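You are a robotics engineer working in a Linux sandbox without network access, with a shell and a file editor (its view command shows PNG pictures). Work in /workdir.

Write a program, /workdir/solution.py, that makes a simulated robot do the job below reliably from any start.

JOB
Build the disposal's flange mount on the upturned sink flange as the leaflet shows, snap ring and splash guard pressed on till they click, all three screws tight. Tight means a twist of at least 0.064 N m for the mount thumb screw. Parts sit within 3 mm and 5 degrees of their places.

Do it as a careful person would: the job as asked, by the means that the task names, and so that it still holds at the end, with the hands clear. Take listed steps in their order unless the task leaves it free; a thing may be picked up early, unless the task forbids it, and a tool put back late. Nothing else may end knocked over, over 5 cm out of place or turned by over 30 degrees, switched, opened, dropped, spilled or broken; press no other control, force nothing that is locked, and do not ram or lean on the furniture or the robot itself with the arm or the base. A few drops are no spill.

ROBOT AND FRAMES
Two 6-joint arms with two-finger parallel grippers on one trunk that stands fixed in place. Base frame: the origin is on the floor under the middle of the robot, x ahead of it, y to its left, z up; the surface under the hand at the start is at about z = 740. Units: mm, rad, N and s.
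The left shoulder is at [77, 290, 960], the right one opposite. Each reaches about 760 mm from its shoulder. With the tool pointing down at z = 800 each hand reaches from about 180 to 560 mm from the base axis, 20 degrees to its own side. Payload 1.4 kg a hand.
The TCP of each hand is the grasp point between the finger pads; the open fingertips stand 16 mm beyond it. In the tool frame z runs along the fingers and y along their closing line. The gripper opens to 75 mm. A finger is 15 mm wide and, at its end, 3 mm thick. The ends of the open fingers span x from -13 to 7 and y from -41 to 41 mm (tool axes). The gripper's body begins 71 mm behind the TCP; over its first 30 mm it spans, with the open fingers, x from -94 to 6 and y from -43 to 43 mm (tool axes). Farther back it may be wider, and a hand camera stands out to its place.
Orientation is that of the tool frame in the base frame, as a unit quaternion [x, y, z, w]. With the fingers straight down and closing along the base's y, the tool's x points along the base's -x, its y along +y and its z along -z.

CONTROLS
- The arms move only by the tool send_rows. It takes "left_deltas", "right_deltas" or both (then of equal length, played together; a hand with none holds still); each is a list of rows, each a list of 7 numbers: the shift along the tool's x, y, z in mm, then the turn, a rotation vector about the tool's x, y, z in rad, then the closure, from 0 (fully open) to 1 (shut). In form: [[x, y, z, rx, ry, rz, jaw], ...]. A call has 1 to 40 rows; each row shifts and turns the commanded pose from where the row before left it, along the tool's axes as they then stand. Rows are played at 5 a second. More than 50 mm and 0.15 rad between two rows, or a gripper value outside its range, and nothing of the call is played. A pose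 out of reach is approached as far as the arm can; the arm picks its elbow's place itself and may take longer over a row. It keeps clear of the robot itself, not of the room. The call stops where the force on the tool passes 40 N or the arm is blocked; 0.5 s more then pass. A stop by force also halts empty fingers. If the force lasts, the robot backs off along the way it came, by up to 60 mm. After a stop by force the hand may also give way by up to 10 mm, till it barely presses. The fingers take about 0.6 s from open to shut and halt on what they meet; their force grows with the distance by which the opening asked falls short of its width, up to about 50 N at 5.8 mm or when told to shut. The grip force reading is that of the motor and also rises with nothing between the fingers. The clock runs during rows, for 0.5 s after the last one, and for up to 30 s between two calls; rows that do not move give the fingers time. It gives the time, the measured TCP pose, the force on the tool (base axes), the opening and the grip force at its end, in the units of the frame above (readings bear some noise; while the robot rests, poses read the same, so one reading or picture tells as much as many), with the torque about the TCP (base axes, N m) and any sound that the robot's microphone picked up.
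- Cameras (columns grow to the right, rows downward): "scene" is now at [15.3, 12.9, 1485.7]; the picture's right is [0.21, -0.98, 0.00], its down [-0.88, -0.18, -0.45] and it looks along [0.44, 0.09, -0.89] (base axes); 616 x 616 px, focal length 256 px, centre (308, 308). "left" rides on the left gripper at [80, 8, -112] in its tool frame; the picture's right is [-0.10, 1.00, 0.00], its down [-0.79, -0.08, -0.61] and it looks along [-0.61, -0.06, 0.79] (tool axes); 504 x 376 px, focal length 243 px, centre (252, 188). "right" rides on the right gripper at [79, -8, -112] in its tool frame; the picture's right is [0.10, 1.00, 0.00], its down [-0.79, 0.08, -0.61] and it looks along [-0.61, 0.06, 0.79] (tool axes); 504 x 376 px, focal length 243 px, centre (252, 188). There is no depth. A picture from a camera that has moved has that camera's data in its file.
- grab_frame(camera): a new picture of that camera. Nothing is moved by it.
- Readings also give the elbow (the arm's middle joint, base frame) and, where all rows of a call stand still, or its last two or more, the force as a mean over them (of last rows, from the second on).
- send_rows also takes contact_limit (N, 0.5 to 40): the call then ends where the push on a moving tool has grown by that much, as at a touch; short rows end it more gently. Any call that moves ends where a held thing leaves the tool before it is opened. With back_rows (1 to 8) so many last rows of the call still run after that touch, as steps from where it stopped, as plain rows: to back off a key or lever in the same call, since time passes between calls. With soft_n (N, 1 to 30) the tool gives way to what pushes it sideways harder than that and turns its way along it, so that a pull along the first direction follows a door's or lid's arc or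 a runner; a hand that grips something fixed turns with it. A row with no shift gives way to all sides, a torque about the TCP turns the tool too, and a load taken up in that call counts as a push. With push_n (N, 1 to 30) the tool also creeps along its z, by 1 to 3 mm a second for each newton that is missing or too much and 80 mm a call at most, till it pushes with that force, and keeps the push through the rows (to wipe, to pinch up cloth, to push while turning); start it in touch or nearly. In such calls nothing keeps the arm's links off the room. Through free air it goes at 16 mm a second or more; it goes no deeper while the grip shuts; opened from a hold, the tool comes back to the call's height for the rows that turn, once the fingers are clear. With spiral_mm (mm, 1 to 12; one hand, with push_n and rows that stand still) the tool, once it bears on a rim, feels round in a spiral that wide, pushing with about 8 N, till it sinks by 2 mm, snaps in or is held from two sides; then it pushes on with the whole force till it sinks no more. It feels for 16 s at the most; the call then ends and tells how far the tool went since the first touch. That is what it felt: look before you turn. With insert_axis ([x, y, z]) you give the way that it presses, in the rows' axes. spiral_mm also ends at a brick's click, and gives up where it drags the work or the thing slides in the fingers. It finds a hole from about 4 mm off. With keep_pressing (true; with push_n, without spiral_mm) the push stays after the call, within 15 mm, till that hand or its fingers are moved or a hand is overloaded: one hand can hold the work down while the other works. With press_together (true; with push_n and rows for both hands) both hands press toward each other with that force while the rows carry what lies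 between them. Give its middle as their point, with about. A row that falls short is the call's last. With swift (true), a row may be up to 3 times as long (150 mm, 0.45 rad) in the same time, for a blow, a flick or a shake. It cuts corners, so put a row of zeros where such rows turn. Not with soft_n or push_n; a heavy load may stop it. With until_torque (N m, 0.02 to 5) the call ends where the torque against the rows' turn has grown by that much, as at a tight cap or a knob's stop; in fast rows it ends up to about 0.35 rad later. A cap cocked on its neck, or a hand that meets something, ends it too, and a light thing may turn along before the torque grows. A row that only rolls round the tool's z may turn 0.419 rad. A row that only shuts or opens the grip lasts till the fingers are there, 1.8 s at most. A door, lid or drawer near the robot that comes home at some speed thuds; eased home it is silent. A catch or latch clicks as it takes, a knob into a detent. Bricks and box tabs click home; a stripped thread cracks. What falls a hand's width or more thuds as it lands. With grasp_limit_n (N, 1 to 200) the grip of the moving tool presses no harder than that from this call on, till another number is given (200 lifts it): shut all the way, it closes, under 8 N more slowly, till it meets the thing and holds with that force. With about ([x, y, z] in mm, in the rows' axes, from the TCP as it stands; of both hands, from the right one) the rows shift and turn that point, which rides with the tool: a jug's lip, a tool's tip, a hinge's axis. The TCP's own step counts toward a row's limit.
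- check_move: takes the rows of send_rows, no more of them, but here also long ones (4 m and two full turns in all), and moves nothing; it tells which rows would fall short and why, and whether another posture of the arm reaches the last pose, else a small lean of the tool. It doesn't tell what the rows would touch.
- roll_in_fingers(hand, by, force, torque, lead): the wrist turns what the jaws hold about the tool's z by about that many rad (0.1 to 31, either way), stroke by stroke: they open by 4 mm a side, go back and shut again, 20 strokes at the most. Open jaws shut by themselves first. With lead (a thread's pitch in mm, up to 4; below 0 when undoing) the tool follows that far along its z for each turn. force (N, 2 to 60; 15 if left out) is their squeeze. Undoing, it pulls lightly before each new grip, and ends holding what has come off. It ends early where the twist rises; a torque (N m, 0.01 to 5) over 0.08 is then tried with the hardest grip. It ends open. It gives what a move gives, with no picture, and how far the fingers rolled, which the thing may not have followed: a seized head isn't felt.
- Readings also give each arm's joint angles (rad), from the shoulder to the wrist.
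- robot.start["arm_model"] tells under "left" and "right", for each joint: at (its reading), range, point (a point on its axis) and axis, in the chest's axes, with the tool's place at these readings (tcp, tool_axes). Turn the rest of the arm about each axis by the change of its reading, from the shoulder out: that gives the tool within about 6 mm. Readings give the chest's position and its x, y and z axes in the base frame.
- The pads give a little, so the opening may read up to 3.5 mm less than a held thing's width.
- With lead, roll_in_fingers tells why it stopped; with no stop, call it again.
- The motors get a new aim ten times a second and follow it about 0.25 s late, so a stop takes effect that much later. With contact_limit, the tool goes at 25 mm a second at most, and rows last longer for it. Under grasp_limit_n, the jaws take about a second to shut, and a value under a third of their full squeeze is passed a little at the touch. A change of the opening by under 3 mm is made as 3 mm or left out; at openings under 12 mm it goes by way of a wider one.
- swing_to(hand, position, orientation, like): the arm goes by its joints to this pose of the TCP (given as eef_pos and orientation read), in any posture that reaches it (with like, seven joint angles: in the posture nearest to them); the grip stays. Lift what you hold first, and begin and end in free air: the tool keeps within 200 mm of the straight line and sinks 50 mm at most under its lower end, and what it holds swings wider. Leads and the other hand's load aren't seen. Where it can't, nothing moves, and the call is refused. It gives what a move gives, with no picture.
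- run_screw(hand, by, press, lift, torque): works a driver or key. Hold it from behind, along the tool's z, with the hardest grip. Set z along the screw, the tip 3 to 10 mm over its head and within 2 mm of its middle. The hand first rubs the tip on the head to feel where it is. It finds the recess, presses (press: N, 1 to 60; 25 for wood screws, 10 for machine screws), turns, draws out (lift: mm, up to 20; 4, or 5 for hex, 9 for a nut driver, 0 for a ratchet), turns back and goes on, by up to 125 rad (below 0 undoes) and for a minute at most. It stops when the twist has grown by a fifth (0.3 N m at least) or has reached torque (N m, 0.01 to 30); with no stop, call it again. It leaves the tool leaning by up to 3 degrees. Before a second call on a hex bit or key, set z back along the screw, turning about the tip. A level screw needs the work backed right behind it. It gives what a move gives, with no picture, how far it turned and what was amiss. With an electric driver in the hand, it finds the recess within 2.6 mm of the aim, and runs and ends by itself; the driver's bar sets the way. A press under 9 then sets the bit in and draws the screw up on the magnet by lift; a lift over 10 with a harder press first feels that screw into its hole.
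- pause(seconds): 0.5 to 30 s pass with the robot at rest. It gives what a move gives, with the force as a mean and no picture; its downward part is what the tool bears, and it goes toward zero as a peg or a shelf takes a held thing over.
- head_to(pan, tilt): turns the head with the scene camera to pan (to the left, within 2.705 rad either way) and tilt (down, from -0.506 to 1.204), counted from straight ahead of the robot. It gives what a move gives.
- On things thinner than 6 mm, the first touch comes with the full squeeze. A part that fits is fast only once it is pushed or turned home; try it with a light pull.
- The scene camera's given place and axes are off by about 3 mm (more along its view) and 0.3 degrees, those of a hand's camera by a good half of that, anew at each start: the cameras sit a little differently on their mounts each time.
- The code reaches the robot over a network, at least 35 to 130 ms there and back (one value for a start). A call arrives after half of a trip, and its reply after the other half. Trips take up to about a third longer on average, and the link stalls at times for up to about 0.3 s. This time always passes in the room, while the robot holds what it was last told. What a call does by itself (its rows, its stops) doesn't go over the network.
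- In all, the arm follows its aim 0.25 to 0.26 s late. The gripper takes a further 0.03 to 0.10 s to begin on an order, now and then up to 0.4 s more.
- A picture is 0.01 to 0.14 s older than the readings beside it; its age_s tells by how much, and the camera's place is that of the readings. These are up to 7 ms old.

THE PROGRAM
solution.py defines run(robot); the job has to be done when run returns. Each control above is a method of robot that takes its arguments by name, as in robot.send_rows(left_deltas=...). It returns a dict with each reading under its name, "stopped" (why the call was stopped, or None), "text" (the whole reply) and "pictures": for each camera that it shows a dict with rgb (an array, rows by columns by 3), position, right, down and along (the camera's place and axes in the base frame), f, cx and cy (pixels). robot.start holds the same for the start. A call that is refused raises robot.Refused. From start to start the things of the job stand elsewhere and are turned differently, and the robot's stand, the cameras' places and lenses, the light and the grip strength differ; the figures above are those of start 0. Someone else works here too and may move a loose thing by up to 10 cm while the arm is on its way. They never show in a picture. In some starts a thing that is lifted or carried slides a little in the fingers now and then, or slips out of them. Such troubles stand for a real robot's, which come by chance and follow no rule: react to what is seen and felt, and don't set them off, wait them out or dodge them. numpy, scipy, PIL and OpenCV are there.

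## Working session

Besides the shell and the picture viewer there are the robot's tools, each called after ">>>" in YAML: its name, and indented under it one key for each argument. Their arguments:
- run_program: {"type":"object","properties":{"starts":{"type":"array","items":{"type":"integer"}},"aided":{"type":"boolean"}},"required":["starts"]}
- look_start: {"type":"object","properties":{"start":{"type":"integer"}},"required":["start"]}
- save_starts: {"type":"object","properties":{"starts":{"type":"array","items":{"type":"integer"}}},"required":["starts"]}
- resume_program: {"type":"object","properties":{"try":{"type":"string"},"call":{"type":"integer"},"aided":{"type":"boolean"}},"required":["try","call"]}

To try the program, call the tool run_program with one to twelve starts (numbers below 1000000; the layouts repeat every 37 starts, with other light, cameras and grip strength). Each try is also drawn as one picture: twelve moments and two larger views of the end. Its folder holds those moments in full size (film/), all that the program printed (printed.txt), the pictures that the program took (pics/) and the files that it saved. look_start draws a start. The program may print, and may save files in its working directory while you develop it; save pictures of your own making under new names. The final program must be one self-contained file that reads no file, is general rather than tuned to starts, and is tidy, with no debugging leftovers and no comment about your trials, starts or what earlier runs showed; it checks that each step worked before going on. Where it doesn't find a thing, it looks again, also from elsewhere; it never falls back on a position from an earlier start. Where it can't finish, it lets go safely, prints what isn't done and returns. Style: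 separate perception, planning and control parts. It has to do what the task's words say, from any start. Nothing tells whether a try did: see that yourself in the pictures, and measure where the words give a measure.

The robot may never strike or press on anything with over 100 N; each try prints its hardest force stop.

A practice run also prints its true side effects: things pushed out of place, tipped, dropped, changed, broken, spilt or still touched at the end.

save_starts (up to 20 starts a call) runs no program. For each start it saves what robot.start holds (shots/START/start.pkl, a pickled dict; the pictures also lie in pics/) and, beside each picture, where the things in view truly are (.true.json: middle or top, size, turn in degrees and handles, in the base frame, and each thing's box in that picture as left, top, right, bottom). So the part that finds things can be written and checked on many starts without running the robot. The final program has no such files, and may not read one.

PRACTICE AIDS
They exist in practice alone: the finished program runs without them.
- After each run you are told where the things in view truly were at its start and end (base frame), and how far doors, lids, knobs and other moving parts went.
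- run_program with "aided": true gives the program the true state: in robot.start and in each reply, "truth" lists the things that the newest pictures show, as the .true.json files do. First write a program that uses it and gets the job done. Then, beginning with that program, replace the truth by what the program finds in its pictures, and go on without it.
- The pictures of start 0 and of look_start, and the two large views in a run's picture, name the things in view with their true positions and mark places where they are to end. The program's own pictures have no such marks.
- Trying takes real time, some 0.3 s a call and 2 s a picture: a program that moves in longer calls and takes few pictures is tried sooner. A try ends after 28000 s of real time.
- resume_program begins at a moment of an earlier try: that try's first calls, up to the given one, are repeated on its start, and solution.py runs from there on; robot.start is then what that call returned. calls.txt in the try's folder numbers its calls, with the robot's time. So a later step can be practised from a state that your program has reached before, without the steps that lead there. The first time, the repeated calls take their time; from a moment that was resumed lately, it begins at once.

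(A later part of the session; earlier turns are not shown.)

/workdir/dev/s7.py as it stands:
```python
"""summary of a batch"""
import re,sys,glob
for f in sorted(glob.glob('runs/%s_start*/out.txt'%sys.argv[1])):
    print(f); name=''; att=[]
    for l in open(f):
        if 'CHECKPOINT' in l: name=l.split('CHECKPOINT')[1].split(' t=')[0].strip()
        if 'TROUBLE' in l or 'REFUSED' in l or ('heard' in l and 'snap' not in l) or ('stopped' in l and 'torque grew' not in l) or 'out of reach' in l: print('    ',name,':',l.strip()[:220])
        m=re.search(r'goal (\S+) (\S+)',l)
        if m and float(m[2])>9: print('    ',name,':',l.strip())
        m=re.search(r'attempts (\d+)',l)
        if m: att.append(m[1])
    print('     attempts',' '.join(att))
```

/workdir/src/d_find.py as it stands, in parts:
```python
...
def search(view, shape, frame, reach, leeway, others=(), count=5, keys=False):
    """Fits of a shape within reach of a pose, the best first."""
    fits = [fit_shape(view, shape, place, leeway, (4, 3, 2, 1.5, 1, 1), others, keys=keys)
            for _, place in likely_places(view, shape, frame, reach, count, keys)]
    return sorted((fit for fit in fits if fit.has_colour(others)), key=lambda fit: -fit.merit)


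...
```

>>> run_program:
  starts: [22,28,29,16,0,30,32,33,34,35,36,8]
  aided: true

```text
start 22: the program ran to its end; ended at 1810 s after 1142 calls; force stops 0; side effects: none; picture: runs/048_start22/film.png
truly, at the start (base frame, mm): upturned sink flange middle [444.0, 77.0, 777.0], turned -6.0 degrees; fiber gasket middle [394.0, 312.0, 758.0], turned -46.0 degrees; backup ring middle [582.0, 371.0, 750.0], turned -76.0 degrees; mounting ring middle [543.0, -178.0, 752.0], turned -58.0 degrees; snap ring middle [349.0, -184.0, 759.0], turned 29.0 degrees; mount thumb screw middle [344.0, -306.0, 773.0], turned -93.0 degrees; mount thumb screw middle [394.0, -309.0, 773.0], turned -93.0 degrees; mount thumb screw middle [444.0, -312.0, 773.0], turned -93.0 degrees; splash guard middle [509.0, -314.0, 754.0], turned -93.0 degrees; mounting ring tray middle [473.0, -239.0, 751.0], turned -93.0 degrees
truly, at the end (base frame, mm): upturned sink flange middle [408.0, 59.0, 777.0], turned -9.0 degrees; fiber gasket middle [417.0, 58.0, 782.0], turned -10.0 degrees; backup ring middle [409.0, 60.0, 783.0], turned -105.0 degrees; mounting ring middle [402.0, 56.0, 788.0], turned 110.0 degrees; snap ring middle [409.0, 59.0, 804.0], turned -10.0 degrees; mount thumb screw middle [452.0, 22.0, 807.0], turned -105.0 degrees; mount thumb screw middle [419.0, 115.0, 807.0], turned -10.0 degrees; mount thumb screw middle [355.0, 40.0, 807.0], turned 103.0 degrees; splash guard middle [408.0, 59.0, 817.0], turned -8.0 degrees; mounting ring tray middle [473.0, -239.0, 751.0], turned -93.0 degrees; backup ring tray middle [508.0, 348.0, 746.0], turned -90.0 degrees

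start 28: the program ran to its end; ended at 744 s after 520 calls; force stops 0; side effects: none; picture: runs/048_start28/film.png
truly, at the start (base frame, mm): upturned sink flange middle [465.0, 97.0, 777.0], turned -86.0 degrees; fiber gasket middle [351.0, 341.0, 760.0], turned -93.0 degrees; backup ring middle [563.0, 403.0, 750.0], turned 49.0 degrees; mounting ring middle [565.0, -155.0, 752.0], turned -92.0 degrees; snap ring middle [320.0, -114.0, 759.0], turned -159.0 degrees; mount thumb screw middle [347.0, -261.0, 773.0], turned -92.0 degrees; mount thumb screw middle [397.0, -263.0, 773.0], turned -92.0 degrees; mount thumb screw middle [447.0, -266.0, 773.0], turned -92.0 degrees; splash guard middle [512.0, -266.0, 754.0], turned -92.0 degrees; mounting ring tray middle [475.0, -192.0, 751.0], turned -92.0 degrees; backup ring tray middle [473.0, 361.0, 746.0], turned -93.0 degrees
truly, at the end (base frame, mm): upturned sink flange middle [433.0, 73.0, 777.0], turned -88.0 degrees; fiber gasket middle [433.0, 64.0, 782.0], turned -89.0 degrees; backup ring middle [434.0, 73.0, 810.0], turned 6.0 degrees; mounting ring middle [565.0, -155.0, 752.0], turned -92.0 degrees; snap ring middle [320.0, -114.0, 759.0], turned -159.0 degrees; mount thumb screw middle [347.0, -261.0, 773.0], turned -92.0 degrees; mount thumb screw middle [397.0, -263.0, 773.0], turned -92.0 degrees; mount thumb screw middle [447.0, -266.0, 773.0], turned -92.0 degrees; splash guard middle [512.0, -266.0, 754.0], turned -92.0 degrees; backup ring tray middle [473.0, 361.0, 746.0], turned -93.0 degrees; mounting ring tray middle [475.0, -192.0, 751.0], turned -92.0 degrees
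Stopped: the backup ring was not found. Not done: put on the backup ring; put on the mounting ring; put on the snap ring; press the snap ring home; put in screw 1; tighten screw 1; put in screw 2; tighten screw 2; put in screw 3; tighten screw 3; set the mounting ring straight; put on the splash guard; press the splash guard home

start 29: the program ran to its end; ended at 1471 s after 891 calls; force stops 0; side effects: none; picture: runs/048_start29/film.png
truly, at the start (base frame, mm): upturned sink flange middle [317.0, 77.0, 777.0], turned 81.0 degrees; fiber gasket middle [294.0, 376.0, 760.0], turned 123.0 degrees; backup ring middle [464.0, 344.0, 750.0], turned -94.0 degrees; mounting ring middle [469.0, -166.0, 752.0], turned -91.0 degrees; snap ring middle [232.0, -185.0, 759.0], turned -97.0 degrees; mount thumb screw middle [254.0, -277.0, 773.0], turned -91.0 degrees; mount thumb screw middle [304.0, -278.0, 773.0], turned -91.0 degrees; mount thumb screw middle [354.0, -279.0, 773.0], turned -91.0 degrees; splash guard middle [419.0, -278.0, 754.0], turned -91.0 degrees; mounting ring tray middle [380.0, -205.0, 751.0], turned -91.0 degrees; backup ring tray middle [389.0, 349.0, 746.0], turned -94.0 degrees
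truly, at the end (base frame, mm): upturned sink flange middle [317.0, 77.0, 777.0], turned 81.0 degrees; fiber gasket middle [319.0, 85.0, 782.0], turned 81.0 degrees; backup ring middle [318.0, 78.0, 783.0], turned 16.0 degrees; mounting ring middle [320.0, 72.0, 788.0], turned -160.0 degrees; snap ring middle [318.0, 78.0, 804.0], turned 82.0 degrees; mount thumb screw middle [262.0, 87.0, 807.0], turned -116.0 degrees; mount thumb screw middle [354.0, 122.0, 807.0], turned -38.0 degrees; mount thumb screw middle [338.0, 24.0, 807.0], turned 21.0 degrees; splash guard middle [317.0, 77.0, 817.0], turned 82.0 degrees; backup ring tray middle [389.0, 349.0, 746.0], turned -94.0 degrees; mounting ring tray middle [380.0, -205.0, 751.0], turned -91.0 degrees

start 16: the program ran to its end; ended at 1394 s after 836 calls; force stops 0; side effects: none; picture: runs/048_start16/film.png
truly, at the start (base frame, mm): upturned sink flange middle [340.0, -23.0, 777.0], turned -170.0 degrees; fiber gasket middle [291.0, 198.0, 760.0], turned 67.0 degrees; backup ring middle [492.0, 268.0, 750.0], turned -85.0 degrees; mounting ring middle [464.0, -269.0, 752.0], turned -87.0 degrees; snap ring middle [220.0, -261.0, 759.0], turned 26.0 degrees; mount thumb screw middle [257.0, -394.0, 773.0], turned -87.0 degrees; mount thumb screw middle [306.0, -391.0, 773.0], turned -87.0 degrees; mount thumb screw middle [356.0, -389.0, 773.0], turned -87.0 degrees; splash guard middle [421.0, -384.0, 754.0], turned -87.0 degrees; mounting ring tray middle [378.0, -313.0, 751.0], turned -87.0 degrees; backup ring tray middle [417.0, 261.0, 746.0], turned -85.0 degrees; flange mount leaflet middle [726.0, -265.0, 873.0], turned -94.0 degrees
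truly, at the end (base frame, mm): upturned sink flange middle [340.0, -23.0, 777.0], turned -170.0 degrees; fiber gasket middle [331.0, -25.0, 782.0], turned -170.0 degrees; backup ring middle [340.0, -24.0, 783.0], turned 138.0 degrees; mounting ring middle [334.0, -20.0, 788.0], turned 70.0 degrees; snap ring middle [339.0, -23.0, 804.0], turned -170.0 degrees; mount thumb screw middle [351.0, -79.0, 807.0], turned -40.0 degrees; mount thumb screw middle [287.0, -3.0, 807.0], turned 76.0 degrees; mount thumb screw middle [384.0, 14.0, 807.0], turned -16.0 degrees; splash guard middle [340.0, -23.0, 817.0], turned 145.0 degrees; mounting ring tray middle [378.0, -313.0, 751.0], turned -87.0 degrees; backup ring tray middle [417.0, 261.0, 746.0], turned -85.0 degrees

start 0: the program ran to its end; ended at 1711 s after 1051 calls; force stops 0; side effects: none; picture: runs/048_start0/film.png
truly, at the start (base frame, mm): upturned sink flange middle [357.0, 88.0, 777.0], turned 88.0 degrees; fiber gasket middle [331.0, 405.0, 760.0], turned -179.0 degrees; backup ring middle [519.0, 377.0, 750.0], turned 134.0 degrees; mounting ring middle [458.0, -165.0, 752.0], turned -93.0 degrees; snap ring middle [252.0, -92.0, 759.0], turned -2.0 degrees; mount thumb screw middle [240.0, -270.0, 773.0], turned -93.0 degrees; mount thumb screw middle [290.0, -272.0, 773.0], turned -93.0 degrees; mount thumb screw middle [339.0, -275.0, 773.0], turned -93.0 degrees; splash guard middle [405.0, -276.0, 754.0], turned -93.0 degrees; mounting ring tray middle [368.0, -201.0, 751.0], turned -93.0 degrees; backup ring tray middle [420.0, 359.0, 746.0], turned -99.0 degrees; flange mount leaflet middle [691.0, -159.0, 873.0], turned -94.0 degrees
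truly, at the end (base frame, mm): upturned sink flange middle [357.0, 88.0, 777.0], turned 88.0 degrees; fiber gasket middle [358.0, 96.0, 782.0], turned 87.0 degrees; backup ring middle [358.0, 88.0, 783.0], turned 22.0 degrees; mounting ring middle [361.0, 95.0, 788.0], turned -34.0 degrees; snap ring middle [357.0, 89.0, 804.0], turned 88.0 degrees; mount thumb screw middle [382.0, 38.0, 807.0], turned -109.0 degrees; mount thumb screw middle [390.0, 136.0, 807.0], turned -37.0 degrees; mount thumb screw middle [301.0, 93.0, 807.0], turned 84.0 degrees; splash guard middle [357.0, 88.0, 817.0], turned 133.0 degrees; backup ring tray middle [421.0, 359.0, 746.0], turned -99.0 degrees; mounting ring tray middle [368.0, -201.0, 751.0], turned -93.0 degrees

start 30: the program ran to its end; ended at 1439 s after 907 calls; force stops 0; side effects: none; picture: runs/048_start30/film.png
truly, at the start (base frame, mm): upturned sink flange middle [377.0, 92.0, 777.0], turned -15.0 degrees; fiber gasket middle [334.0, 359.0, 760.0], turned 99.0 degrees; backup ring middle [550.0, 404.0, 750.0], turned 165.0 degrees; mounting ring middle [482.0, -130.0, 752.0], turned -177.0 degrees; snap ring middle [276.0, -116.0, 759.0], turned 35.0 degrees; mount thumb screw middle [282.0, -268.0, 773.0], turned -90.0 degrees; mount thumb screw middle [332.0, -268.0, 773.0], turned -90.0 degrees; mount thumb screw middle [382.0, -268.0, 773.0], turned -90.0 degrees; splash guard middle [447.0, -266.0, 754.0], turned -90.0 degrees; mounting ring tray middle [407.0, -193.0, 751.0], turned -90.0 degrees; backup ring tray middle [460.0, 367.0, 746.0], turned -88.0 degrees; flange mount leaflet middle [735.0, -159.0, 873.0], turned -93.0 degrees
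truly, at the end (base frame, mm): upturned sink flange middle [377.0, 92.0, 777.0], turned -15.0 degrees; fiber gasket middle [385.0, 90.0, 782.0], turned -16.0 degrees; backup ring middle [378.0, 92.0, 783.0], turned 117.0 degrees; mounting ring middle [375.0, 98.0, 788.0], turned 25.0 degrees; snap ring middle [378.0, 92.0, 804.0], turned -16.0 degrees; mount thumb screw middle [435.0, 87.0, 807.0], turned 43.0 degrees; mount thumb screw middle [354.0, 144.0, 807.0], turned 91.0 degrees; mount thumb screw middle [382.0, -268.0, 773.0], turned -90.0 degrees; splash guard middle [447.0, -266.0, 754.0], turned -90.0 degrees; backup ring tray middle [460.0, 367.0, 746.0], turned -88.0 degrees; mounting ring tray middle [407.0, -193.0, 751.0], turned -90.0 degrees
Stopped: the thumb screw is no longer where it was. Not done: put in screw 3; tighten screw 3; set the mounting ring straight; put on the splash guard; press the splash guard home

start 32: the program ran to its end; ended at 1739 s after 1012 calls; force stops 0; side effects: none; picture: runs/048_start32/film.png
truly, at the start (base frame, mm): upturned sink flange middle [460.0, 30.0, 777.0], turned -90.0 degrees; fiber gasket middle [318.0, 391.0, 760.0], turned 49.0 degrees; backup ring middle [517.0, 317.0, 750.0], turned -92.0 degrees; mounting ring middle [510.0, -208.0, 752.0], turned -89.0 degrees; snap ring middle [262.0, -119.0, 754.0], turned -36.0 degrees; mount thumb screw middle [298.0, -326.0, 773.0], turned -89.0 degrees; mount thumb screw middle [348.0, -326.0, 773.0], turned -89.0 degrees; mount thumb screw middle [398.0, -325.0, 773.0], turned -89.0 degrees; splash guard middle [463.0, -322.0, 754.0], turned -89.0 degrees; mounting ring tray middle [422.0, -249.0, 751.0], turned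 -89.0 degrees; backup ring tray middle [442.0, 320.0, 746.0], turned -92.0 degrees
truly, at the end (base frame, mm): upturned sink flange middle [423.0, 53.0, 777.0], turned -87.0 degrees; fiber gasket middle [423.0, 46.0, 782.0], turned -86.0 degrees; backup ring middle [423.0, 53.0, 783.0], turned -82.0 degrees; mounting ring middle [420.0, 59.0, 788.0], turned 33.0 degrees; snap ring middle [423.0, 52.0, 804.0], turned -84.0 degrees; mount thumb screw middle [480.0, 56.0, 807.0], turned 107.0 degrees; mount thumb screw middle [397.0, 3.0, 807.0], turned 157.0 degrees; mount thumb screw middle [392.0, 101.0, 807.0], turned 36.0 degrees; splash guard middle [423.0, 53.0, 817.0], turned 94.0 degrees; mounting ring tray middle [422.0, -249.0, 751.0], turned -89.0 degrees; backup ring tray middle [442.0, 320.0, 746.0], turned -92.0 degrees

start 33: the program ran to its end; ended at 688 s after 482 calls; force stops 0; side effects: none; picture: runs/048_start33/film.png
truly, at the start (base frame, mm): upturned sink flange middle [375.0, 73.0, 777.0], turned 168.0 degrees; fiber gasket middle [358.0, 425.0, 760.0], turned 7.0 degrees; backup ring middle [556.0, 328.0, 750.0], turned 151.0 degrees; mounting ring middle [511.0, -179.0, 752.0], turned -91.0 degrees; snap ring middle [276.0, -145.0, 759.0], turned -133.0 degrees; mount thumb screw middle [296.0, -290.0, 773.0], turned -91.0 degrees; mount thumb screw middle [346.0, -291.0, 773.0], turned -91.0 degrees; mount thumb screw middle [396.0, -292.0, 773.0], turned -91.0 degrees; splash guard middle [461.0, -291.0, 754.0], turned -91.0 degrees; mounting ring tray middle [422.0, -217.0, 751.0], turned -91.0 degrees; backup ring tray middle [464.0, 364.0, 746.0], turned -91.0 degrees
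truly, at the end (base frame, mm): upturned sink flange middle [375.0, 73.0, 777.0], turned 168.0 degrees; backup ring middle [376.0, 73.0, 783.0], turned 154.0 degrees; mounting ring middle [511.0, -179.0, 752.0], turned -91.0 degrees; snap ring middle [276.0, -145.0, 759.0], turned -133.0 degrees; mount thumb screw middle [296.0, -290.0, 773.0], turned -91.0 degrees; mount thumb screw middle [346.0, -291.0, 773.0], turned -91.0 degrees; mount thumb screw middle [396.0, -292.0, 773.0], turned -91.0 degrees; splash guard middle [461.0, -291.0, 754.0], turned -91.0 degrees; mounting ring tray middle [422.0, -217.0, 751.0], turned -91.0 degrees; backup ring tray middle [464.0, 364.0, 746.0], turned -91.0 degrees
Stopped: the backup ring was not found. Not done: put on the backup ring; put on the mounting ring; put on the snap ring; press the snap ring home; put in screw 1; tighten screw 1; put in screw 2; tighten screw 2; put in screw 3; tighten screw 3; set the mounting ring straight; put on the splash guard; press the splash guard home

start 34: the program ran to its end; ended at 1643 s after 1033 calls; force stops 0; side effects: none; picture: runs/048_start34/film.png
truly, at the start (base frame, mm): upturned sink flange middle [456.0, 28.0, 777.0], turned -94.0 degrees; fiber gasket middle [324.0, 248.0, 760.0], turned 105.0 degrees; backup ring middle [530.0, 296.0, 750.0], turned -95.0 degrees; mounting ring middle [518.0, -190.0, 752.0], turned -92.0 degrees; snap ring middle [323.0, -177.0, 757.0], turned 17.0 degrees; mount thumb screw middle [300.0, -296.0, 773.0], turned -92.0 degrees; mount thumb screw middle [350.0, -298.0, 773.0], turned -92.0 degrees; mount thumb screw middle [400.0, -300.0, 773.0], turned -92.0 degrees; splash guard middle [465.0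, -301.0, 754.0], turned -92.0 degrees; mounting ring tray middle [428.0, -226.0, 751.0], turned -92.0 degrees; backup ring tray middle [455.0, 302.0, 746.0], turned -95.0 degrees
truly, at the end (base frame, mm): upturned sink flange middle [426.0, 48.0, 777.0], turned -90.0 degrees; fiber gasket middle [426.0, 41.0, 782.0], turned -90.0 degrees; backup ring middle [426.0, 48.0, 783.0], turned -132.0 degrees; mounting ring middle [422.0, 54.0, 788.0], turned 29.0 degrees; snap ring middle [426.0, 47.0, 804.0], turned -90.0 degrees; mount thumb screw middle [482.0, 47.0, 807.0], turned 101.0 degrees; mount thumb screw middle [396.0, -1.0, 807.0], turned -34.0 degrees; mount thumb screw middle [397.0, 98.0, 807.0], turned 26.0 degrees; splash guard middle [426.0, 48.0, 817.0], turned 180.0 degrees; backup ring tray middle [455.0, 302.0, 746.0], turned -95.0 degrees; mounting ring tray middle [428.0, -226.0, 751.0], turned -92.0 degrees

start 35: the program ran to its end; ended at 1546 s after 915 calls; force stops 0; side effects: none; picture: runs/048_start35/film.png
truly, at the start (base frame, mm): upturned sink flange middle [369.0, 77.0, 777.0], turned -72.0 degrees; fiber gasket middle [351.0, 439.0, 759.0], turned 122.0 degrees; backup ring middle [519.0, 316.0, 750.0], turned -4.0 degrees; mounting ring middle [525.0, -161.0, 752.0], turned -91.0 degrees; snap ring middle [341.0, -171.0, 758.0], turned 5.0 degrees; mount thumb screw middle [310.0, -273.0, 773.0], turned -91.0 degrees; mount thumb screw middle [360.0, -274.0, 773.0], turned -91.0 degrees; mount thumb screw middle [410.0, -274.0, 773.0], turned -91.0 degrees; splash guard middle [475.0, -273.0, 754.0], turned -91.0 degrees; mounting ring tray middle [436.0, -200.0, 751.0], turned -91.0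 degrees; backup ring tray middle [466.0, 359.0, 746.0], turned -92.0 degrees
truly, at the end (base frame, mm): upturned sink flange middle [370.0, 77.0, 777.0], turned -72.0 degrees; fiber gasket middle [372.0, 70.0, 782.0], turned -71.0 degrees; backup ring middle [370.0, 78.0, 783.0], turned -70.0 degrees; mounting ring middle [365.0, 82.0, 788.0], turned 49.0 degrees; snap ring middle [370.0, 77.0, 804.0], turned -72.0 degrees; mount thumb screw middle [424.0, 97.0, 807.0], turned -39.0 degrees; mount thumb screw middle [359.0, 22.0, 807.0], turned -110.0 degrees; mount thumb screw middle [327.0, 115.0, 807.0], turned 169.0 degrees; splash guard middle [370.0, 77.0, 817.0], turned 64.0 degrees; backup ring tray middle [466.0, 359.0, 746.0], turned -92.0 degrees; mounting ring tray middle [436.0, -200.0, 751.0], turned -91.0 degrees

start 36: the program ran to its end; ended at 1754 s after 1096 calls; force stops 0; side effects: none; picture: runs/048_start36/film.png
truly, at the start (base frame, mm): upturned sink flange middle [384.0, 33.0, 777.0], turned 166.0 degrees; fiber gasket middle [273.0, 306.0, 760.0], turned 3.0 degrees; backup ring middle [486.0, 317.0, 750.0], turned -85.0 degrees; mounting ring middle [475.0, -256.0, 752.0], turned -97.0 degrees; snap ring middle [273.0, -260.0, 756.0], turned 156.0 degrees; mount thumb screw middle [250.0, -347.0, 773.0], turned -97.0 degrees; mount thumb screw middle [300.0, -352.0, 773.0], turned -97.0 degrees; mount thumb screw middle [349.0, -358.0, 773.0], turned -97.0 degrees; splash guard middle [414.0, -363.0, 754.0], turned -97.0 degrees; backup ring tray middle [411.0, 311.0, 746.0], turned -85.0 degrees; mounting ring tray middle [383.0, -286.0, 751.0], turned -97.0 degrees
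truly, at the end (base frame, mm): upturned sink flange middle [384.0, 33.0, 777.0], turned 166.0 degrees; fiber gasket middle [377.0, 34.0, 782.0], turned 166.0 degrees; backup ring middle [385.0, 32.0, 783.0], turned -103.0 degrees; mounting ring middle [383.0, 27.0, 788.0], turned 164.0 degrees; snap ring middle [384.0, 33.0, 804.0], turned 162.0 degrees; mount thumb screw middle [345.0, 74.0, 807.0], turned 8.0 degrees; mount thumb screw middle [440.0, 47.0, 807.0], turned -82.0 degrees; mount thumb screw middle [370.0, -22.0, 807.0], turned -47.0 degrees; splash guard middle [384.0, 33.0, 817.0], turned 77.0 degrees; mounting ring tray middle [383.0, -286.0, 751.0], turned -97.0 degrees; backup ring tray middle [411.0, 311.0, 746.0], turned -85.0 degrees

start 8: the program ran to its end; ended at 439 s after 338 calls; force stops 0; side effects: none; picture: runs/048_start8/film.png
truly, at the start (base frame, mm): upturned sink flange middle [497.0, 111.0, 777.0], turned 0.0 degrees; fiber gasket middle [358.0, 436.0, 759.0], turned 175.0 degrees; backup ring middle [575.0, 332.0, 750.0], turned 78.0 degrees; mounting ring middle [558.0, -139.0, 752.0], turned 5.0 degrees; snap ring middle [335.0, -128.0, 759.0], turned -69.0 degrees; mount thumb screw middle [339.0, -253.0, 773.0], turned -97.0 degrees; mount thumb screw middle [389.0, -260.0, 773.0], turned -97.0 degrees; mount thumb screw middle [439.0, -266.0, 773.0], turned -97.0 degrees; splash guard middle [503.0, -272.0, 754.0], turned -97.0 degrees; mounting ring tray middle [473.0, -194.0, 751.0], turned -97.0 degrees
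truly, at the end (base frame, mm): upturned sink flange middle [431.0, 66.0, 777.0], turned -3.0 degrees; fiber gasket middle [439.0, 65.0, 782.0], turned -3.0 degrees; backup ring middle [432.0, 65.0, 783.0], turned 74.0 degrees; mounting ring middle [431.0, 73.0, 788.0], turned -3.0 degrees; snap ring middle [334.0, -128.0, 759.0], turned -68.0 degrees; mount thumb screw middle [339.0, -253.0, 773.0], turned -97.0 degrees; mount thumb screw middle [389.0, -259.0, 773.0], turned -97.0 degrees; mount thumb screw middle [439.0, -266.0, 773.0], turned -97.0 degrees; splash guard middle [503.0, -271.0, 754.0], turned -97.0 degrees; backup ring tray middle [484.0, 368.0, 746.0], turned -94.0 degrees; mounting ring tray middle [473.0, -194.0, 751.0], turned -97.0 degrees
Stopped: the right hand cannot reach [475.  54. 873.]. Not done: put on the snap ring; press the snap ring home; put in screw 1; tighten screw 1; put in screw 2; tighten screw 2; put in screw 3; tighten screw 3; set the mounting ring straight; put on the splash guard; press the splash guard home
```

```bash
cd /workdir; python3 dev/s7.py 048; sed -n '/put on the backup ring/,$p' runs/048_start28/out.txt | cut -c1-220 | head -90
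```

```text
runs/048_start0/out.txt
     put in screw 1 : 320 TROUBLE the thumb screw is no longer where it was pick
     put in screw 1 : 343 TROUBLE the thumb screw is no longer where it was pick
     put in screw 1 : 365 TROUBLE the thumb screw is no longer where it was pick
     put in screw 1 : 387 TROUBLE the thumb screw is no longer where it was pick
     tighten screw 2 : 723 TROUBLE a thumb screw is stuck before its seat <lambda>
     attempts 1 1 1 1 1 1 1 1
runs/048_start16/out.txt
     attempts 1 1 1 1 1 1 1 1
runs/048_start22/out.txt
     put on the fiber gasket : 118    [t=171 send_rows {}] ['stopped in row 6 (left hand): the held thing left the tool; the commanded pose is now the measured one']
     put on the fiber gasket : 119 TROUBLE the left hand was stopped move
     put on the mounting ring : 258    [t=352 send_rows {}] ['stopped in row 2 (right hand): the held thing left the tool; the commanded pose is now the measured one']
     put on the mounting ring : 259 TROUBLE the right hand was stopped move
     put in screw 3 : 917 TROUBLE the thumb screw does not sit in its place mount_screw
     attempts 1 1 1 1 1 4 1 1
runs/048_start28/out.txt
     put on the backup ring : 170    [t=240 send_rows {}] ['stopped in row 4 (left hand): the held thing left the tool; the commanded pose is now the measured one']
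     put on the backup ring : 171 TROUBLE the left hand was stopped settle
     put on the backup ring : 240 TROUBLE the backup ring was not found fetch
     put on the backup ring : 309 TROUBLE the backup ring was not found fetch
     put on the backup ring : 379 TROUBLE the backup ring was not found fetch
     put on the backup ring : 449 TROUBLE the backup ring was not found fetch
     put on the backup ring : 519 TROUBLE the backup ring was not found fetch
     attempts 1
runs/048_start29/out.txt
     attempts 1 1 1 1 1 1 1 1
runs/048_start30/out.txt
     put on the mounting ring : 184    [t=253 send_rows {}] ['stopped in row 6 (right hand): the held thing left the tool; the commanded pose is now the measured one']
     put on the mounting ring : 185 TROUBLE the right hand was stopped move
     put on the snap ring : 265 TROUBLE the snap ring is no longer where it was pick
     put in screw 3 : 755 TROUBLE the thumb screw is no longer where it was pick
     put in screw 3 : 784 TROUBLE the thumb screw is no longer where it was pick
     put in screw 3 : 815 TROUBLE the thumb screw is no longer where it was pick
     put in screw 3 : 845 TROUBLE the thumb screw is no longer where it was pick
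     put in screw 3 : 875 TROUBLE the thumb screw is no longer where it was pick
     put in screw 3 : 903 TROUBLE the thumb screw is no longer where it was pick
     attempts 1 1 1 1 1 1
runs/048_start32/out.txt
     put on the backup ring : 178 TROUBLE the backup ring is no longer where it was pick
     attempts 1 1 1 1 1 1 1 1
runs/048_start33/out.txt
     put on the backup ring : 129 TROUBLE the backup ring is no longer where it was pick
     put on the backup ring : 201    [t=296 send_rows {}] ['stopped in row 5 (left hand): the held thing left the tool; the commanded pose is now the measured one']
     put on the backup ring : 202 TROUBLE the left hand was stopped settle
     put on the backup ring : 273 TROUBLE the backup ring was not found fetch
     put on the backup ring : 343 TROUBLE the backup ring was not found fetch
     put on the backup ring : 412 TROUBLE the backup ring was not found fetch
     put on the backup ring : 481 TROUBLE the backup ring was not found fetch
     attempts 1
runs/048_start34/out.txt
     attempts 1 1 3 1 1 2 1 1
runs/048_start35/out.txt
     attempts 1 1 1 1 2 1 1 1
runs/048_start36/out.txt
     attempts 1 1 1 2 1 2 1 2
runs/048_start8/out.txt
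     put on the snap ring : 321 TROUBLE the right hand cannot reach [475.  54. 873.] swing
     put on the snap ring : 321 TROUBLE the right hand cannot reach [475.  54. 873.] swing
     put on the snap ring : 321 TROUBLE the right hand cannot reach [475.  54. 873.] swing
     put on the snap ring : 321 TROUBLE the right hand cannot reach [475.  54. 873.] swing
     put on the snap ring : 321 TROUBLE the right hand cannot reach [475.  54. 873.] swing
     put on the snap ring : 321 TROUBLE the right hand cannot reach [475.  54. 873.] swing
     attempts 1 1 1
 139 CHECKPOINT put on the backup ring t=197
 139    pull [0. 0. 0.]
 144       found backup ring sup 0.92 merit 0.92 [564.9 392.0 745.7 | yaw -0.0 tilt 0.1,-0.4] TRUE (563 403 744 y49 t0)
 144    plan left 0.06807032004544589 [-64.1 -18.2 20.5 | yaw -75.0 tilt -0.0,0.0] turned False
 149       refit backup ring sup 0.91 first 0.91 share 0.92 [566.0 391.6 744.3 | yaw 0.0 tilt -0.2,0.1] TRUE (563 403 744 y49 t0)
 152       refit backup ring sup 0.90 first 0.90 share 0.85 [566.1 391.2 744.4 | yaw 0.0 tilt -0.2,0.2] TRUE (563 403 744 y49 t0)
 154       settle 0 miss [-0.57  0.08  0.99] f [-0.6  1.   0.1] sag [ 1.45  4.82 -5.24  1.89  3.43  2.  ]
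 156       refit backup ring sup 0.91 first 0.91 share 0.81 [565.9 391.9 744.4 | yaw 0.0 tilt -0.0,0.0] TRUE (563 403 744 y49 t0)
 156    before grip miss [-0.51 -0.68 -0.78]
 157    gripped 1.8
 161       held backup ring open 1.8 sup 0.87 slid [ 0.71 -1.43  1.24  1.31 -0.19 -0.63] 
 161    goal 45.0 0.0
 166       held backup ring open 1.4 sup 0.16 slid [ 1.15 -1.17  1.21  1.   -0.45 -1.03] TRUE (-0 -2 85 y93 t14)
 166       board sup 0.70 merit 0.54 [432.1 61.0 741.6 | yaw -89.4 tilt -0.1,-0.0] TRUE (433 73 740 y-88 t0)
 168       settle 0 miss [ 1.87 -0.84  2.33] f [ 0.4  0.7 -0.9] sag [-0.61  6.6  -6.72 11.8  -3.97  0.24]
 170    [t=240 send_rows {}] ['stopped in row 4 (left hand): the held thing left the tool; the commanded pose is now the measured one']
 171 TROUBLE the left hand was stopped settle
 176       board sup 0.88 merit 0.88 [432.1 59.7 740.4 | yaw -89.7 tilt 0.4,0.3] TRUE (433 73 740 y-88 t0)
 176    pull [0. 0. 0.]
 240 TROUBLE the backup ring was not found fetch
 245       board sup 0.87 merit 0.87 [432.1 60.5 740.3 | yaw -89.7 tilt 0.4,0.1] TRUE (433 73 740 y-88 t0)
 245    pull [0. 0. 0.]
 309 TROUBLE the backup ring was not found fetch
 314       board sup 0.88 merit 0.88 [432.1 60.5 740.4 | yaw -89.7 tilt 0.4,0.2] TRUE (433 73 740 y-88 t0)
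 314    pull [0. 0. 0.]
 355       sway [0.2 0.3 0.4]
 379 TROUBLE the backup ring was not found fetch
 384       board sup 0.87 merit 0.87 [432.5 60.5 740.6 | yaw -89.7 tilt 0.3,0.2] TRUE (433 73 740 y-88 t0)
 384    pull [0. 0. 0.]
 408       sway [ 0.4 -0.5 -0.3]
 449 TROUBLE the backup ring was not found fetch
 454       board sup 0.87 merit 0.87 [432.0 60.4 740.1 | yaw -89.7 tilt 0.4,0.2] TRUE (433 73 740 y-88 t0)
 454    pull [0. 0. 0.]
 470       sway [ 0.7  0.  -0.1]
 519 TROUBLE the backup ring was not found fetch
 520 END t=744
```

```bash
cd /workdir; sed -n '/put on the backup ring/,$p' runs/048_start33/out.txt | cut -c1-220 | head -50; cat dev/vm.py; python3 dev/vm.py 3 f 048_start28 161 166 176
```

```text
 116 CHECKPOINT put on the backup ring t=178
 116    pull [0. 0. 0.]
 121       found backup ring sup 0.92 merit 0.92 [565.9 328.4 745.6 | yaw 0.0 tilt -0.1,-0.1] TRUE (556 328 744 y151 t0)
 121    plan left 0.06791250886928779 [-66.6 -1.0 20.5 | yaw -90.0 tilt 0.0,0.0] turned False
 126       refit backup ring sup 0.93 first 0.93 share 0.93 [566.1 329.7 744.5 | yaw 0.0 tilt -0.3,0.2] TRUE (556 328 744 y151 t0)
 129       refit backup ring sup 0.16 first 0.16 share 0.84 [566.9 329.3 746.0 | yaw 0.0 tilt 2.1,2.0] TRUE (531 382 744 y151 t0)
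 129 TROUBLE the backup ring is no longer where it was pick
 135       board sup 0.92 merit 0.92 [386.5 71.7 739.6 | yaw 168.3 tilt -0.0,0.1] TRUE (375 73 740 y168 t0)
 135    pull [0. 0. 0.]
 138       found backup ring sup 0.94 merit 0.92 [540.8 383.6 745.5 | yaw 0.0 tilt 0.2,-0.3] TRUE (531 382 744 y151 t0)
 141       found backup ring sup 0.96 merit 0.96 [540.5 384.2 745.1 | yaw -0.0 tilt -0.1,-0.1] TRUE (531 382 744 y151 t0)
 141    plan left 0.06821834895114376 [-66.6 -1.0 20.5 | yaw -90.0 tilt 0.0,0.0] turned False
 146       refit backup ring sup 0.95 first 0.95 share 0.92 [541.1 384.2 744.4 | yaw 0.0 tilt -0.3,0.2] TRUE (531 382 744 y151 t0)
 149       refit backup ring sup 0.96 first 0.96 share 0.85 [541.5 383.9 744.3 | yaw 0.0 tilt -0.3,0.1] TRUE (531 382 744 y151 t0)
 151       settle 0 miss [-0.54  0.49  0.02] f [-0.2  0.7  0.8] sag [ 2.66  0.77 -0.51 -1.71  4.11  4.53]
 153       refit backup ring sup 0.94 first 0.94 share 0.78 [541.4 384.8 744.1 | yaw 0.0 tilt -0.3,0.2] TRUE (531 382 744 y151 t0)
 153    before grip miss [-0.51 -0.4  -0.11]
 154    gripped 1.6
 158       held backup ring open 1.6 sup 0.91 slid [-5.93 -1.    0.36  0.94 -0.44  4.95] 
 158    goal 195.0 0.0229108280625413
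 163       held backup ring open 1.6 sup 0.92 slid [-6.02 -0.85  0.64  1.12 -0.52  5.02] TRUE (-3 3 107 y-14 t0)
 163       board sup 0.92 merit 0.75 [385.6 71.7 740.2 | yaw 168.3 tilt -0.0,-0.0] TRUE (375 73 740 y168 t0)
 165       settle 0 miss [ 0.6   1.31 -1.89] f [ 0.2 -1.2 -1.2] sag [ 2.31 -4.88  1.23  0.21 -0.63 -0.69]
 167       settle 1 miss [-0.8  -1.    1.06] f [-1.   0.1 -0.5] sag [ 1.87 -3.12  1.11 -0.51  1.35 -0.33]
 169       settle 2 miss [ 1.39 -0.38  0.96] f [-0.6 -0.5 -0.9] sag [ 2.32 -3.35  2.68 -1.34  0.85  1.21]
 171       settle 3 miss [-1.02  0.51 -0.69] f [-0.4  0.3 -1.3] sag [ 2.14 -3.45  1.99 -1.31  1.21 -0.26]
 173       held backup ring open 1.6 sup 0.90 slid [-5.97 -1.    0.61  1.06 -0.44  4.99] TRUE (1 0 77 y-14 t1)
 173       track sup 0.96 share 0.51 key 0.99 [385.4 71.2 740.2 | yaw 168.3 tilt -0.1,0.4] TRUE (375 73 740 y168 t0)
 173    over [-1.0 0.5 76.9 | yaw 0.2 tilt 0.1,-0.6] f [-0.3  0.7 -1.1]
 175       settle 0 miss [ 1.88 -0.49  0.41] f [-0.3  0.5 -0.7] sag [ 4.05 -5.53  6.4  -2.37  0.74  4.51]
 177       settle 1 miss [-1.09 -1.65  0.69] f [ 0.1 -0.6 -0.6] sag [ 2.58 -4.03  5.79 -1.49  2.2   2.8 ]
 179       settle 2 miss [0.52 0.39 1.69] f [ 0.1  0.6 -1.6] sag [ 3.12 -3.36  7.16 -3.64  2.08  3.14]
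 181       settle 3 miss [-0.08  0.3  -0.23] f [-0.1  0.1 -0.2] sag [ 3.21 -3.34  6.76 -3.38  1.98  3.03]
 183       held backup ring open 1.3 sup 0.91 slid [-5.66 -2.26 10.48  5.37 -0.04  4.8 ] TRUE (0 0 67 y-14 t4)
 183       track sup 0.96 share 0.54 key 0.99 [385.4 71.0 740.6 | yaw 168.3 tilt -0.1,0.5] TRUE (375 73 740 y168 t0)
 183    over [-1.0 0.6 67.1 | yaw 0.3 tilt 4.3,-0.3] f [ 0.   0.3 -1.1]
 185       settle 0 miss [-1.13  0.19 -1.42] f [ 0.2  0.4 -1.8] sag [ 2.27 -3.31  2.4   0.5   3.03  0.81]
 187       settle 1 miss [-0.11  0.62  0.22] f [ 0.1  0.  -1.1] sag [ 1.98 -1.49 -0.59  2.97  1.68  0.45]
 189       settle 2 miss [-1.21  0.34  0.57] f [-0.2  0.  -1.8] sag [ 0.97 -0.54 -1.47  2.5   0.79 -1.1 ]
 191       settle 3 miss [0.27 0.98 1.2 ] f [ 0.5  0.4 -0.6] sag [ 1.71  0.06 -0.6   0.19  0.71  0.02]
 193       held backup ring open 1.3 sup 0.92 slid [-5.66 -2.35 10.48  5.32 -0.02  4.8 ] TRUE (-1 -1 79 y-14 t0)
 193       track sup 0.93 share 0.51 key 0.98 [384.9 70.7 740.4 | yaw 168.2 tilt 0.0,0.6] TRUE (375 73 740 y168 t0)
 193    over [0.4 1.1 78.9 | yaw -0.0 tilt -0.1,-0.2] f [ 0.5 -0.2 -0.9]
 195       settle 0 miss [-0.33 -0.98 -1.41] f [ 0.6 -0.3 -1.6] sag [ 1.53 -2.51 -0.2   1.69  3.97  2.29]
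 197       settle 1 miss [ 0.99  0.44 -1.13] f [ 1.   0.  -1.1] sag [ 1.82 -4.37 -0.15  3.53  2.23  1.58]
 199       settle 2 miss [0.26 1.48 1.82] f [-0.2  0.7 -0.6] sag [ 2.55 -2.43 -0.75  2.32  1.57  1.97]
 201    [t=296 send_rows {}] ['stopped in row 5 (left hand): the held thing left the tool; the commanded pose is now the measured one']
 202 TROUBLE the left hand was stopped settle
 207       board sup 0.93 merit 0.93 [386.2 71.4 739.6 | yaw 168.3 tilt -0.1,0.1] TRUE (375 73 740 y168 t0)
 207    pull [0. 0. 0.]
"""vm.py cols mode(f=full, c=crop, r=raw full, z=raw crop) RUN sel... [RUN sel...]; sel = n | a:b | tag"""
exec(open('/workdir/dev/lib.py').read())
cols, mode = int(sys.argv[1]), sys.argv[2]; ims, labels = [], []
for a in sys.argv[3:]:
    if '_start' in a:
        run = a; S = shown(run); ns = sorted(int(f[-8:-4]) for f in glob.glob(rundir(run) + '/p[0-9]*.pkl')); continue
    if ':' in a: lo, hi = map(int, a.split(':')); sel = [n for n in ns if lo <= n <= hi]
    elif a.isdigit(): sel = [max(n for n in ns if n <= int(a))]
    else: sel = sorted({n for n, tag, _ in S if a in tag})
    for n in sel:
        d = kept(run, n); mine = [(t, i) for m, t, i in S if m == n]; items = {}
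        for t, i in mine:
            for k, (s, T) in enumerate(i): items[(id(s), *(np.round(T[:2, 3] / 30) if s in (SCREW, SCREW_IN_SLEEVE) else ()))] = (s, T)
        W = min(1000, 2000 // cols)
        im = overlay(d['view'], d['rgb'], list(items.values()), 3 if mode in 'cz' else 2, mode in 'cz', W, dot=0 if mode in 'rz' else 14) if mode != 'r' else cv2.resize(d['rgb'], None, fx=W / 504, fy=W / 504, interpolation=cv2.INTER_CUBIC)
        if mode == 'z':
            import itertools as _i
            px = np.vstack([np.zeros((0, 2))] + [d['view'].expect(s, T)[1] for s, T in items.values() if s is not BOARD or len(items) == 1]); im = d['rgb']
            if len(px): a_ = np.maximum(px.min(0) - 20, 0).astype(int); b_ = (px.max(0) + 20).astype(int); im = im[a_[1]:b_[1], a_[0]:b_[0]]
            k = W / max(im.shape[:2]); im = cv2.resize(im, None, fx=k, fy=k, interpolation=cv2.INTER_CUBIC)
        if mode in 'fr': im = im[:int(im.shape[0] * .8)]
        ims.append(im); labels.append('%s %d %s' % (run.split('_')[-1], n, mine[-1][0] if mine else ''))
sheet(ims, cols, labels=labels)
```

View /workdir/m.png

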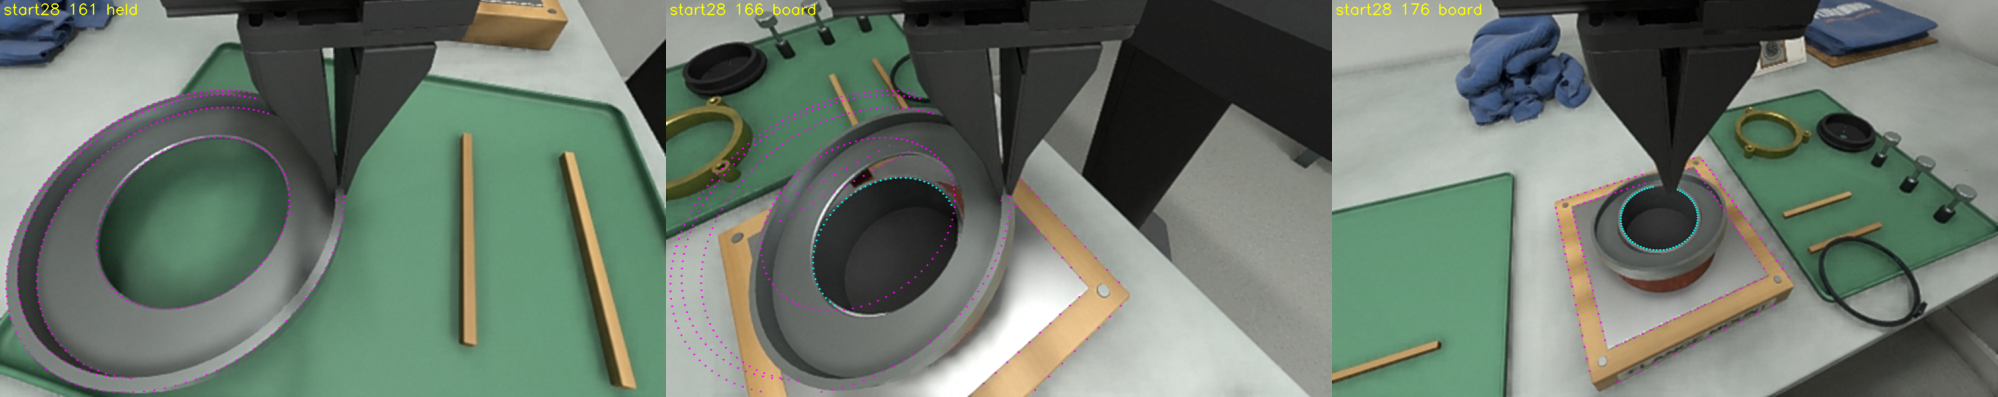

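```bash
cd /workdir; cat > dev/s5.py <<'EOF'
"""jumps of the held pose"""
import re,sys,glob,numpy as np
for f in sorted(sum((glob.glob('runs/%s_start*/out.txt'%r) for r in sys.argv[1:]),[])):
    last=None
    for l in open(f):
        if 'gripped' in l and 'held' not in l: last=np.zeros(6); op=float(l.split()[-1])
        m=re.search(r'held ([a-z ]+) open (\S+) sup (\S+) slid \[(.*?)\]',l)
        if 'slid: free' in l: print(f[5:16],l.strip())
        if m and last is not None:
            v=np.array(m[4].split(),float)
            if abs(v[2]-last[2])>3 or np.hypot(*(v-last)[3:5])>3.5 or float(m[3])<0.45: print(f[5:16],l.strip()[:150],'op0',op)
            last=v
EOF
python3 dev/s5.py 044 045 046 047 048
```

```text
044_start1/ 835       held splash guard open 4.5 sup 0.81 slid [-4.32  0.47 -2.18  3.62  0.57 -0.26] op0 4.5
044_start7/ 148       held backup ring open 1.4 sup 0.78 slid [-8.91  0.53 10.39  6.1   3.68 -0.29] TRUE (1 -1 70 y110 t5) op0 2.6
046_start1/ 124       held fiber gasket open 14.8 sup 0.81 slid [-3.43 -0.96  1.43 -0.93  3.7  -0.73] op0 14.8
046_start13 131       held fiber gasket open 1.8 sup 0.65 slid [ 0.65  0.31 -3.74  0.47  0.67  0.18] op0 1.8
046_start14 364       held snap ring open 2.6 sup 0.41 slid [-0.5   0.61 -0.52 -6.72 -4.56 -0.23] TRUE (0 -1 68 y-1 t1) op0 2.6
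046_start18 201       held backup ring open 1.4 sup 0.92 slid [-6.41  0.91  8.56 -4.11  1.81 -1.57] TRUE (2 -1 72 y-66 t3) op0 2.2
046_start20 94       held fiber gasket open 14.7 sup 0.80 slid [-3.18  1.18  0.41 -0.06  4.79  0.78] TRUE (-1 1 105 y-2 t2) op0 14.7
046_start31 297       held snap ring open 2.4 sup 0.76 slid [ 2.98 -1.53  0.2   0.07  4.59 -2.98] op0 2.6
047_start16 163       held backup ring open 1.5 sup 0.94 slid [ 6.2  -2.16  7.65  3.97  4.21 -4.43] TRUE (5 -5 96 y-49 t5) op0 3.0
047_start16 852       held splash guard open 4.5 sup 0.73 slid [-1.83 -0.79 -0.33  0.44  4.36 -6.86] TRUE (-1 1 106 y-44 t4) op0 4.8
047_start22 457       held thumb screw open 18.1 sup 0.59 slid [ 2.13  1.27  0.48 -1.37  2.67  0.  ] TRUE (-47 -31 78 y136 t4) op0 18.5
047_start22 500       held thumb screw open 18.1 sup 0.52 slid [ 2.36 -0.75  0.05  0.88  3.01  0.  ] TRUE (-56 -28 48 y134 t23) op0 18.5
047_start22 517       held thumb screw open 18.1 sup 0.45 slid [-2.04 -0.39 -0.29  0.18 -2.6   0.  ] TRUE (-63 -20 56 y133 t33) op0 18.5
047_start22 523       held thumb screw open 18.1 sup 0.50 slid [ 2.06 -0.    0.07  0.11  2.69  0.  ] TRUE (-62 -22 54 y133 t27) op0 18.5
047_start27 966       held splash guard open 3.6 sup 0.65 slid [ -6.22   0.29   0.26  -1.38  -1.94 -11.25] TRUE (-2 -2 104 y-177 t3) op0 4.4
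047_start28 293       held mounting ring open 6.1 sup 0.64 slid [-2.07  1.88  4.37 -3.71 -0.68 -3.25] TRUE (0 -2 96 y-1 t4) op0 6.5
047_start28 362       held snap ring open 2.9 sup 0.55 slid [-3.23  1.45 -0.65 -5.23 -7.15  1.79] TRUE (-0 -0 64 y1 t1) op0 2.9
047_start28 369       held snap ring open 2.9 sup 0.67 slid [-2.69  0.95  0.23  1.13  0.64  2.42] TRUE (1 -0 96 y-59 t10) op0 2.9
047_start28 386       held snap ring open 2.9 sup 0.44 slid [-2.02  0.21 -0.33 -0.18 -0.55  1.73] TRUE (0 -0 66 y-59 t1) op0 2.9
047_start29 89       held fiber gasket open 14.8 sup 0.74 slid [-5.2  -0.33  1.54 -0.65  5.66  0.5 ] op0 14.8
047_start29 95       held fiber gasket open 14.8 sup 0.61 slid [-1.82  0.1  -1.86 -0.94  2.63  0.36] TRUE (4 -2 105 y179 t5) op0 14.8
047_start29 208       held mounting ring open 6.1 sup 0.81 slid [-2.03  2.32  6.24 -4.9  -0.8  -3.14] TRUE (1 5 98 y-179 t4) op0 6.1
048_start16 144       held backup ring open 2.8 sup 0.70 slid [-1.23  1.33  3.47  1.83  5.16  1.79] TRUE (2 -1 100 y-53 t4) op0 3.0
048_start22 873       slid: free fit taken 0.59 0.86
048_start22 873       held thumb screw open 18.1 sup 0.86 slid [-0.86 -0.08  7.1  -0.7  -0.48  0.  ] TRUE (-28 49 42 y31 t0) op0 18.5
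048_start22 878       held thumb screw open 18.1 sup 0.77 slid [-0.16 -0.38  0.03 -0.05 -0.02 -0.  ] TRUE (57 2 42 y-64 t0) (-28 49 42 y31 t0) (-26 -48 86 y142 t1 op0 18.5
048_start28 166       held backup ring open 1.4 sup 0.16 slid [ 1.15 -1.17  1.21  1.   -0.45 -1.03] TRUE (-0 -2 85 y93 t14) op0 1.8
048_start30 225       held mounting ring open 5.9 sup 0.59 slid [-3.26  2.8   6.14 -5.34 -1.62 -3.52] TRUE (0 -0 95 y-120 t4) op0 6.3
048_start32 128       slid: free fit taken 0.60 0.80
048_start32 136       held fiber gasket open 14.7 sup 0.82 slid [ 0.12 -0.47 -0.1  -1.12 -0.29 -0.24] TRUE (-2 -0 79 y0 t3) op0 14.7
048_start33 183       held backup ring open 1.3 sup 0.91 slid [-5.66 -2.26 10.48  5.37 -0.04  4.8 ] TRUE (0 0 67 y-14 t4) op0 1.6
048_start34 318       held snap ring open 2.7 sup 0.39 slid [ 0.9  -0.38 -0.78 -1.62 -1.36 -0.97] TRUE (0 1 68 y0 t0) op0 2.7
048_start35 244       held snap ring open 2.9 sup 0.41 slid [ 0.98 -0.55 -0.42 -0.88 -0.7  -0.96] TRUE (-1 0 68 y0 t1) op0 2.9
```

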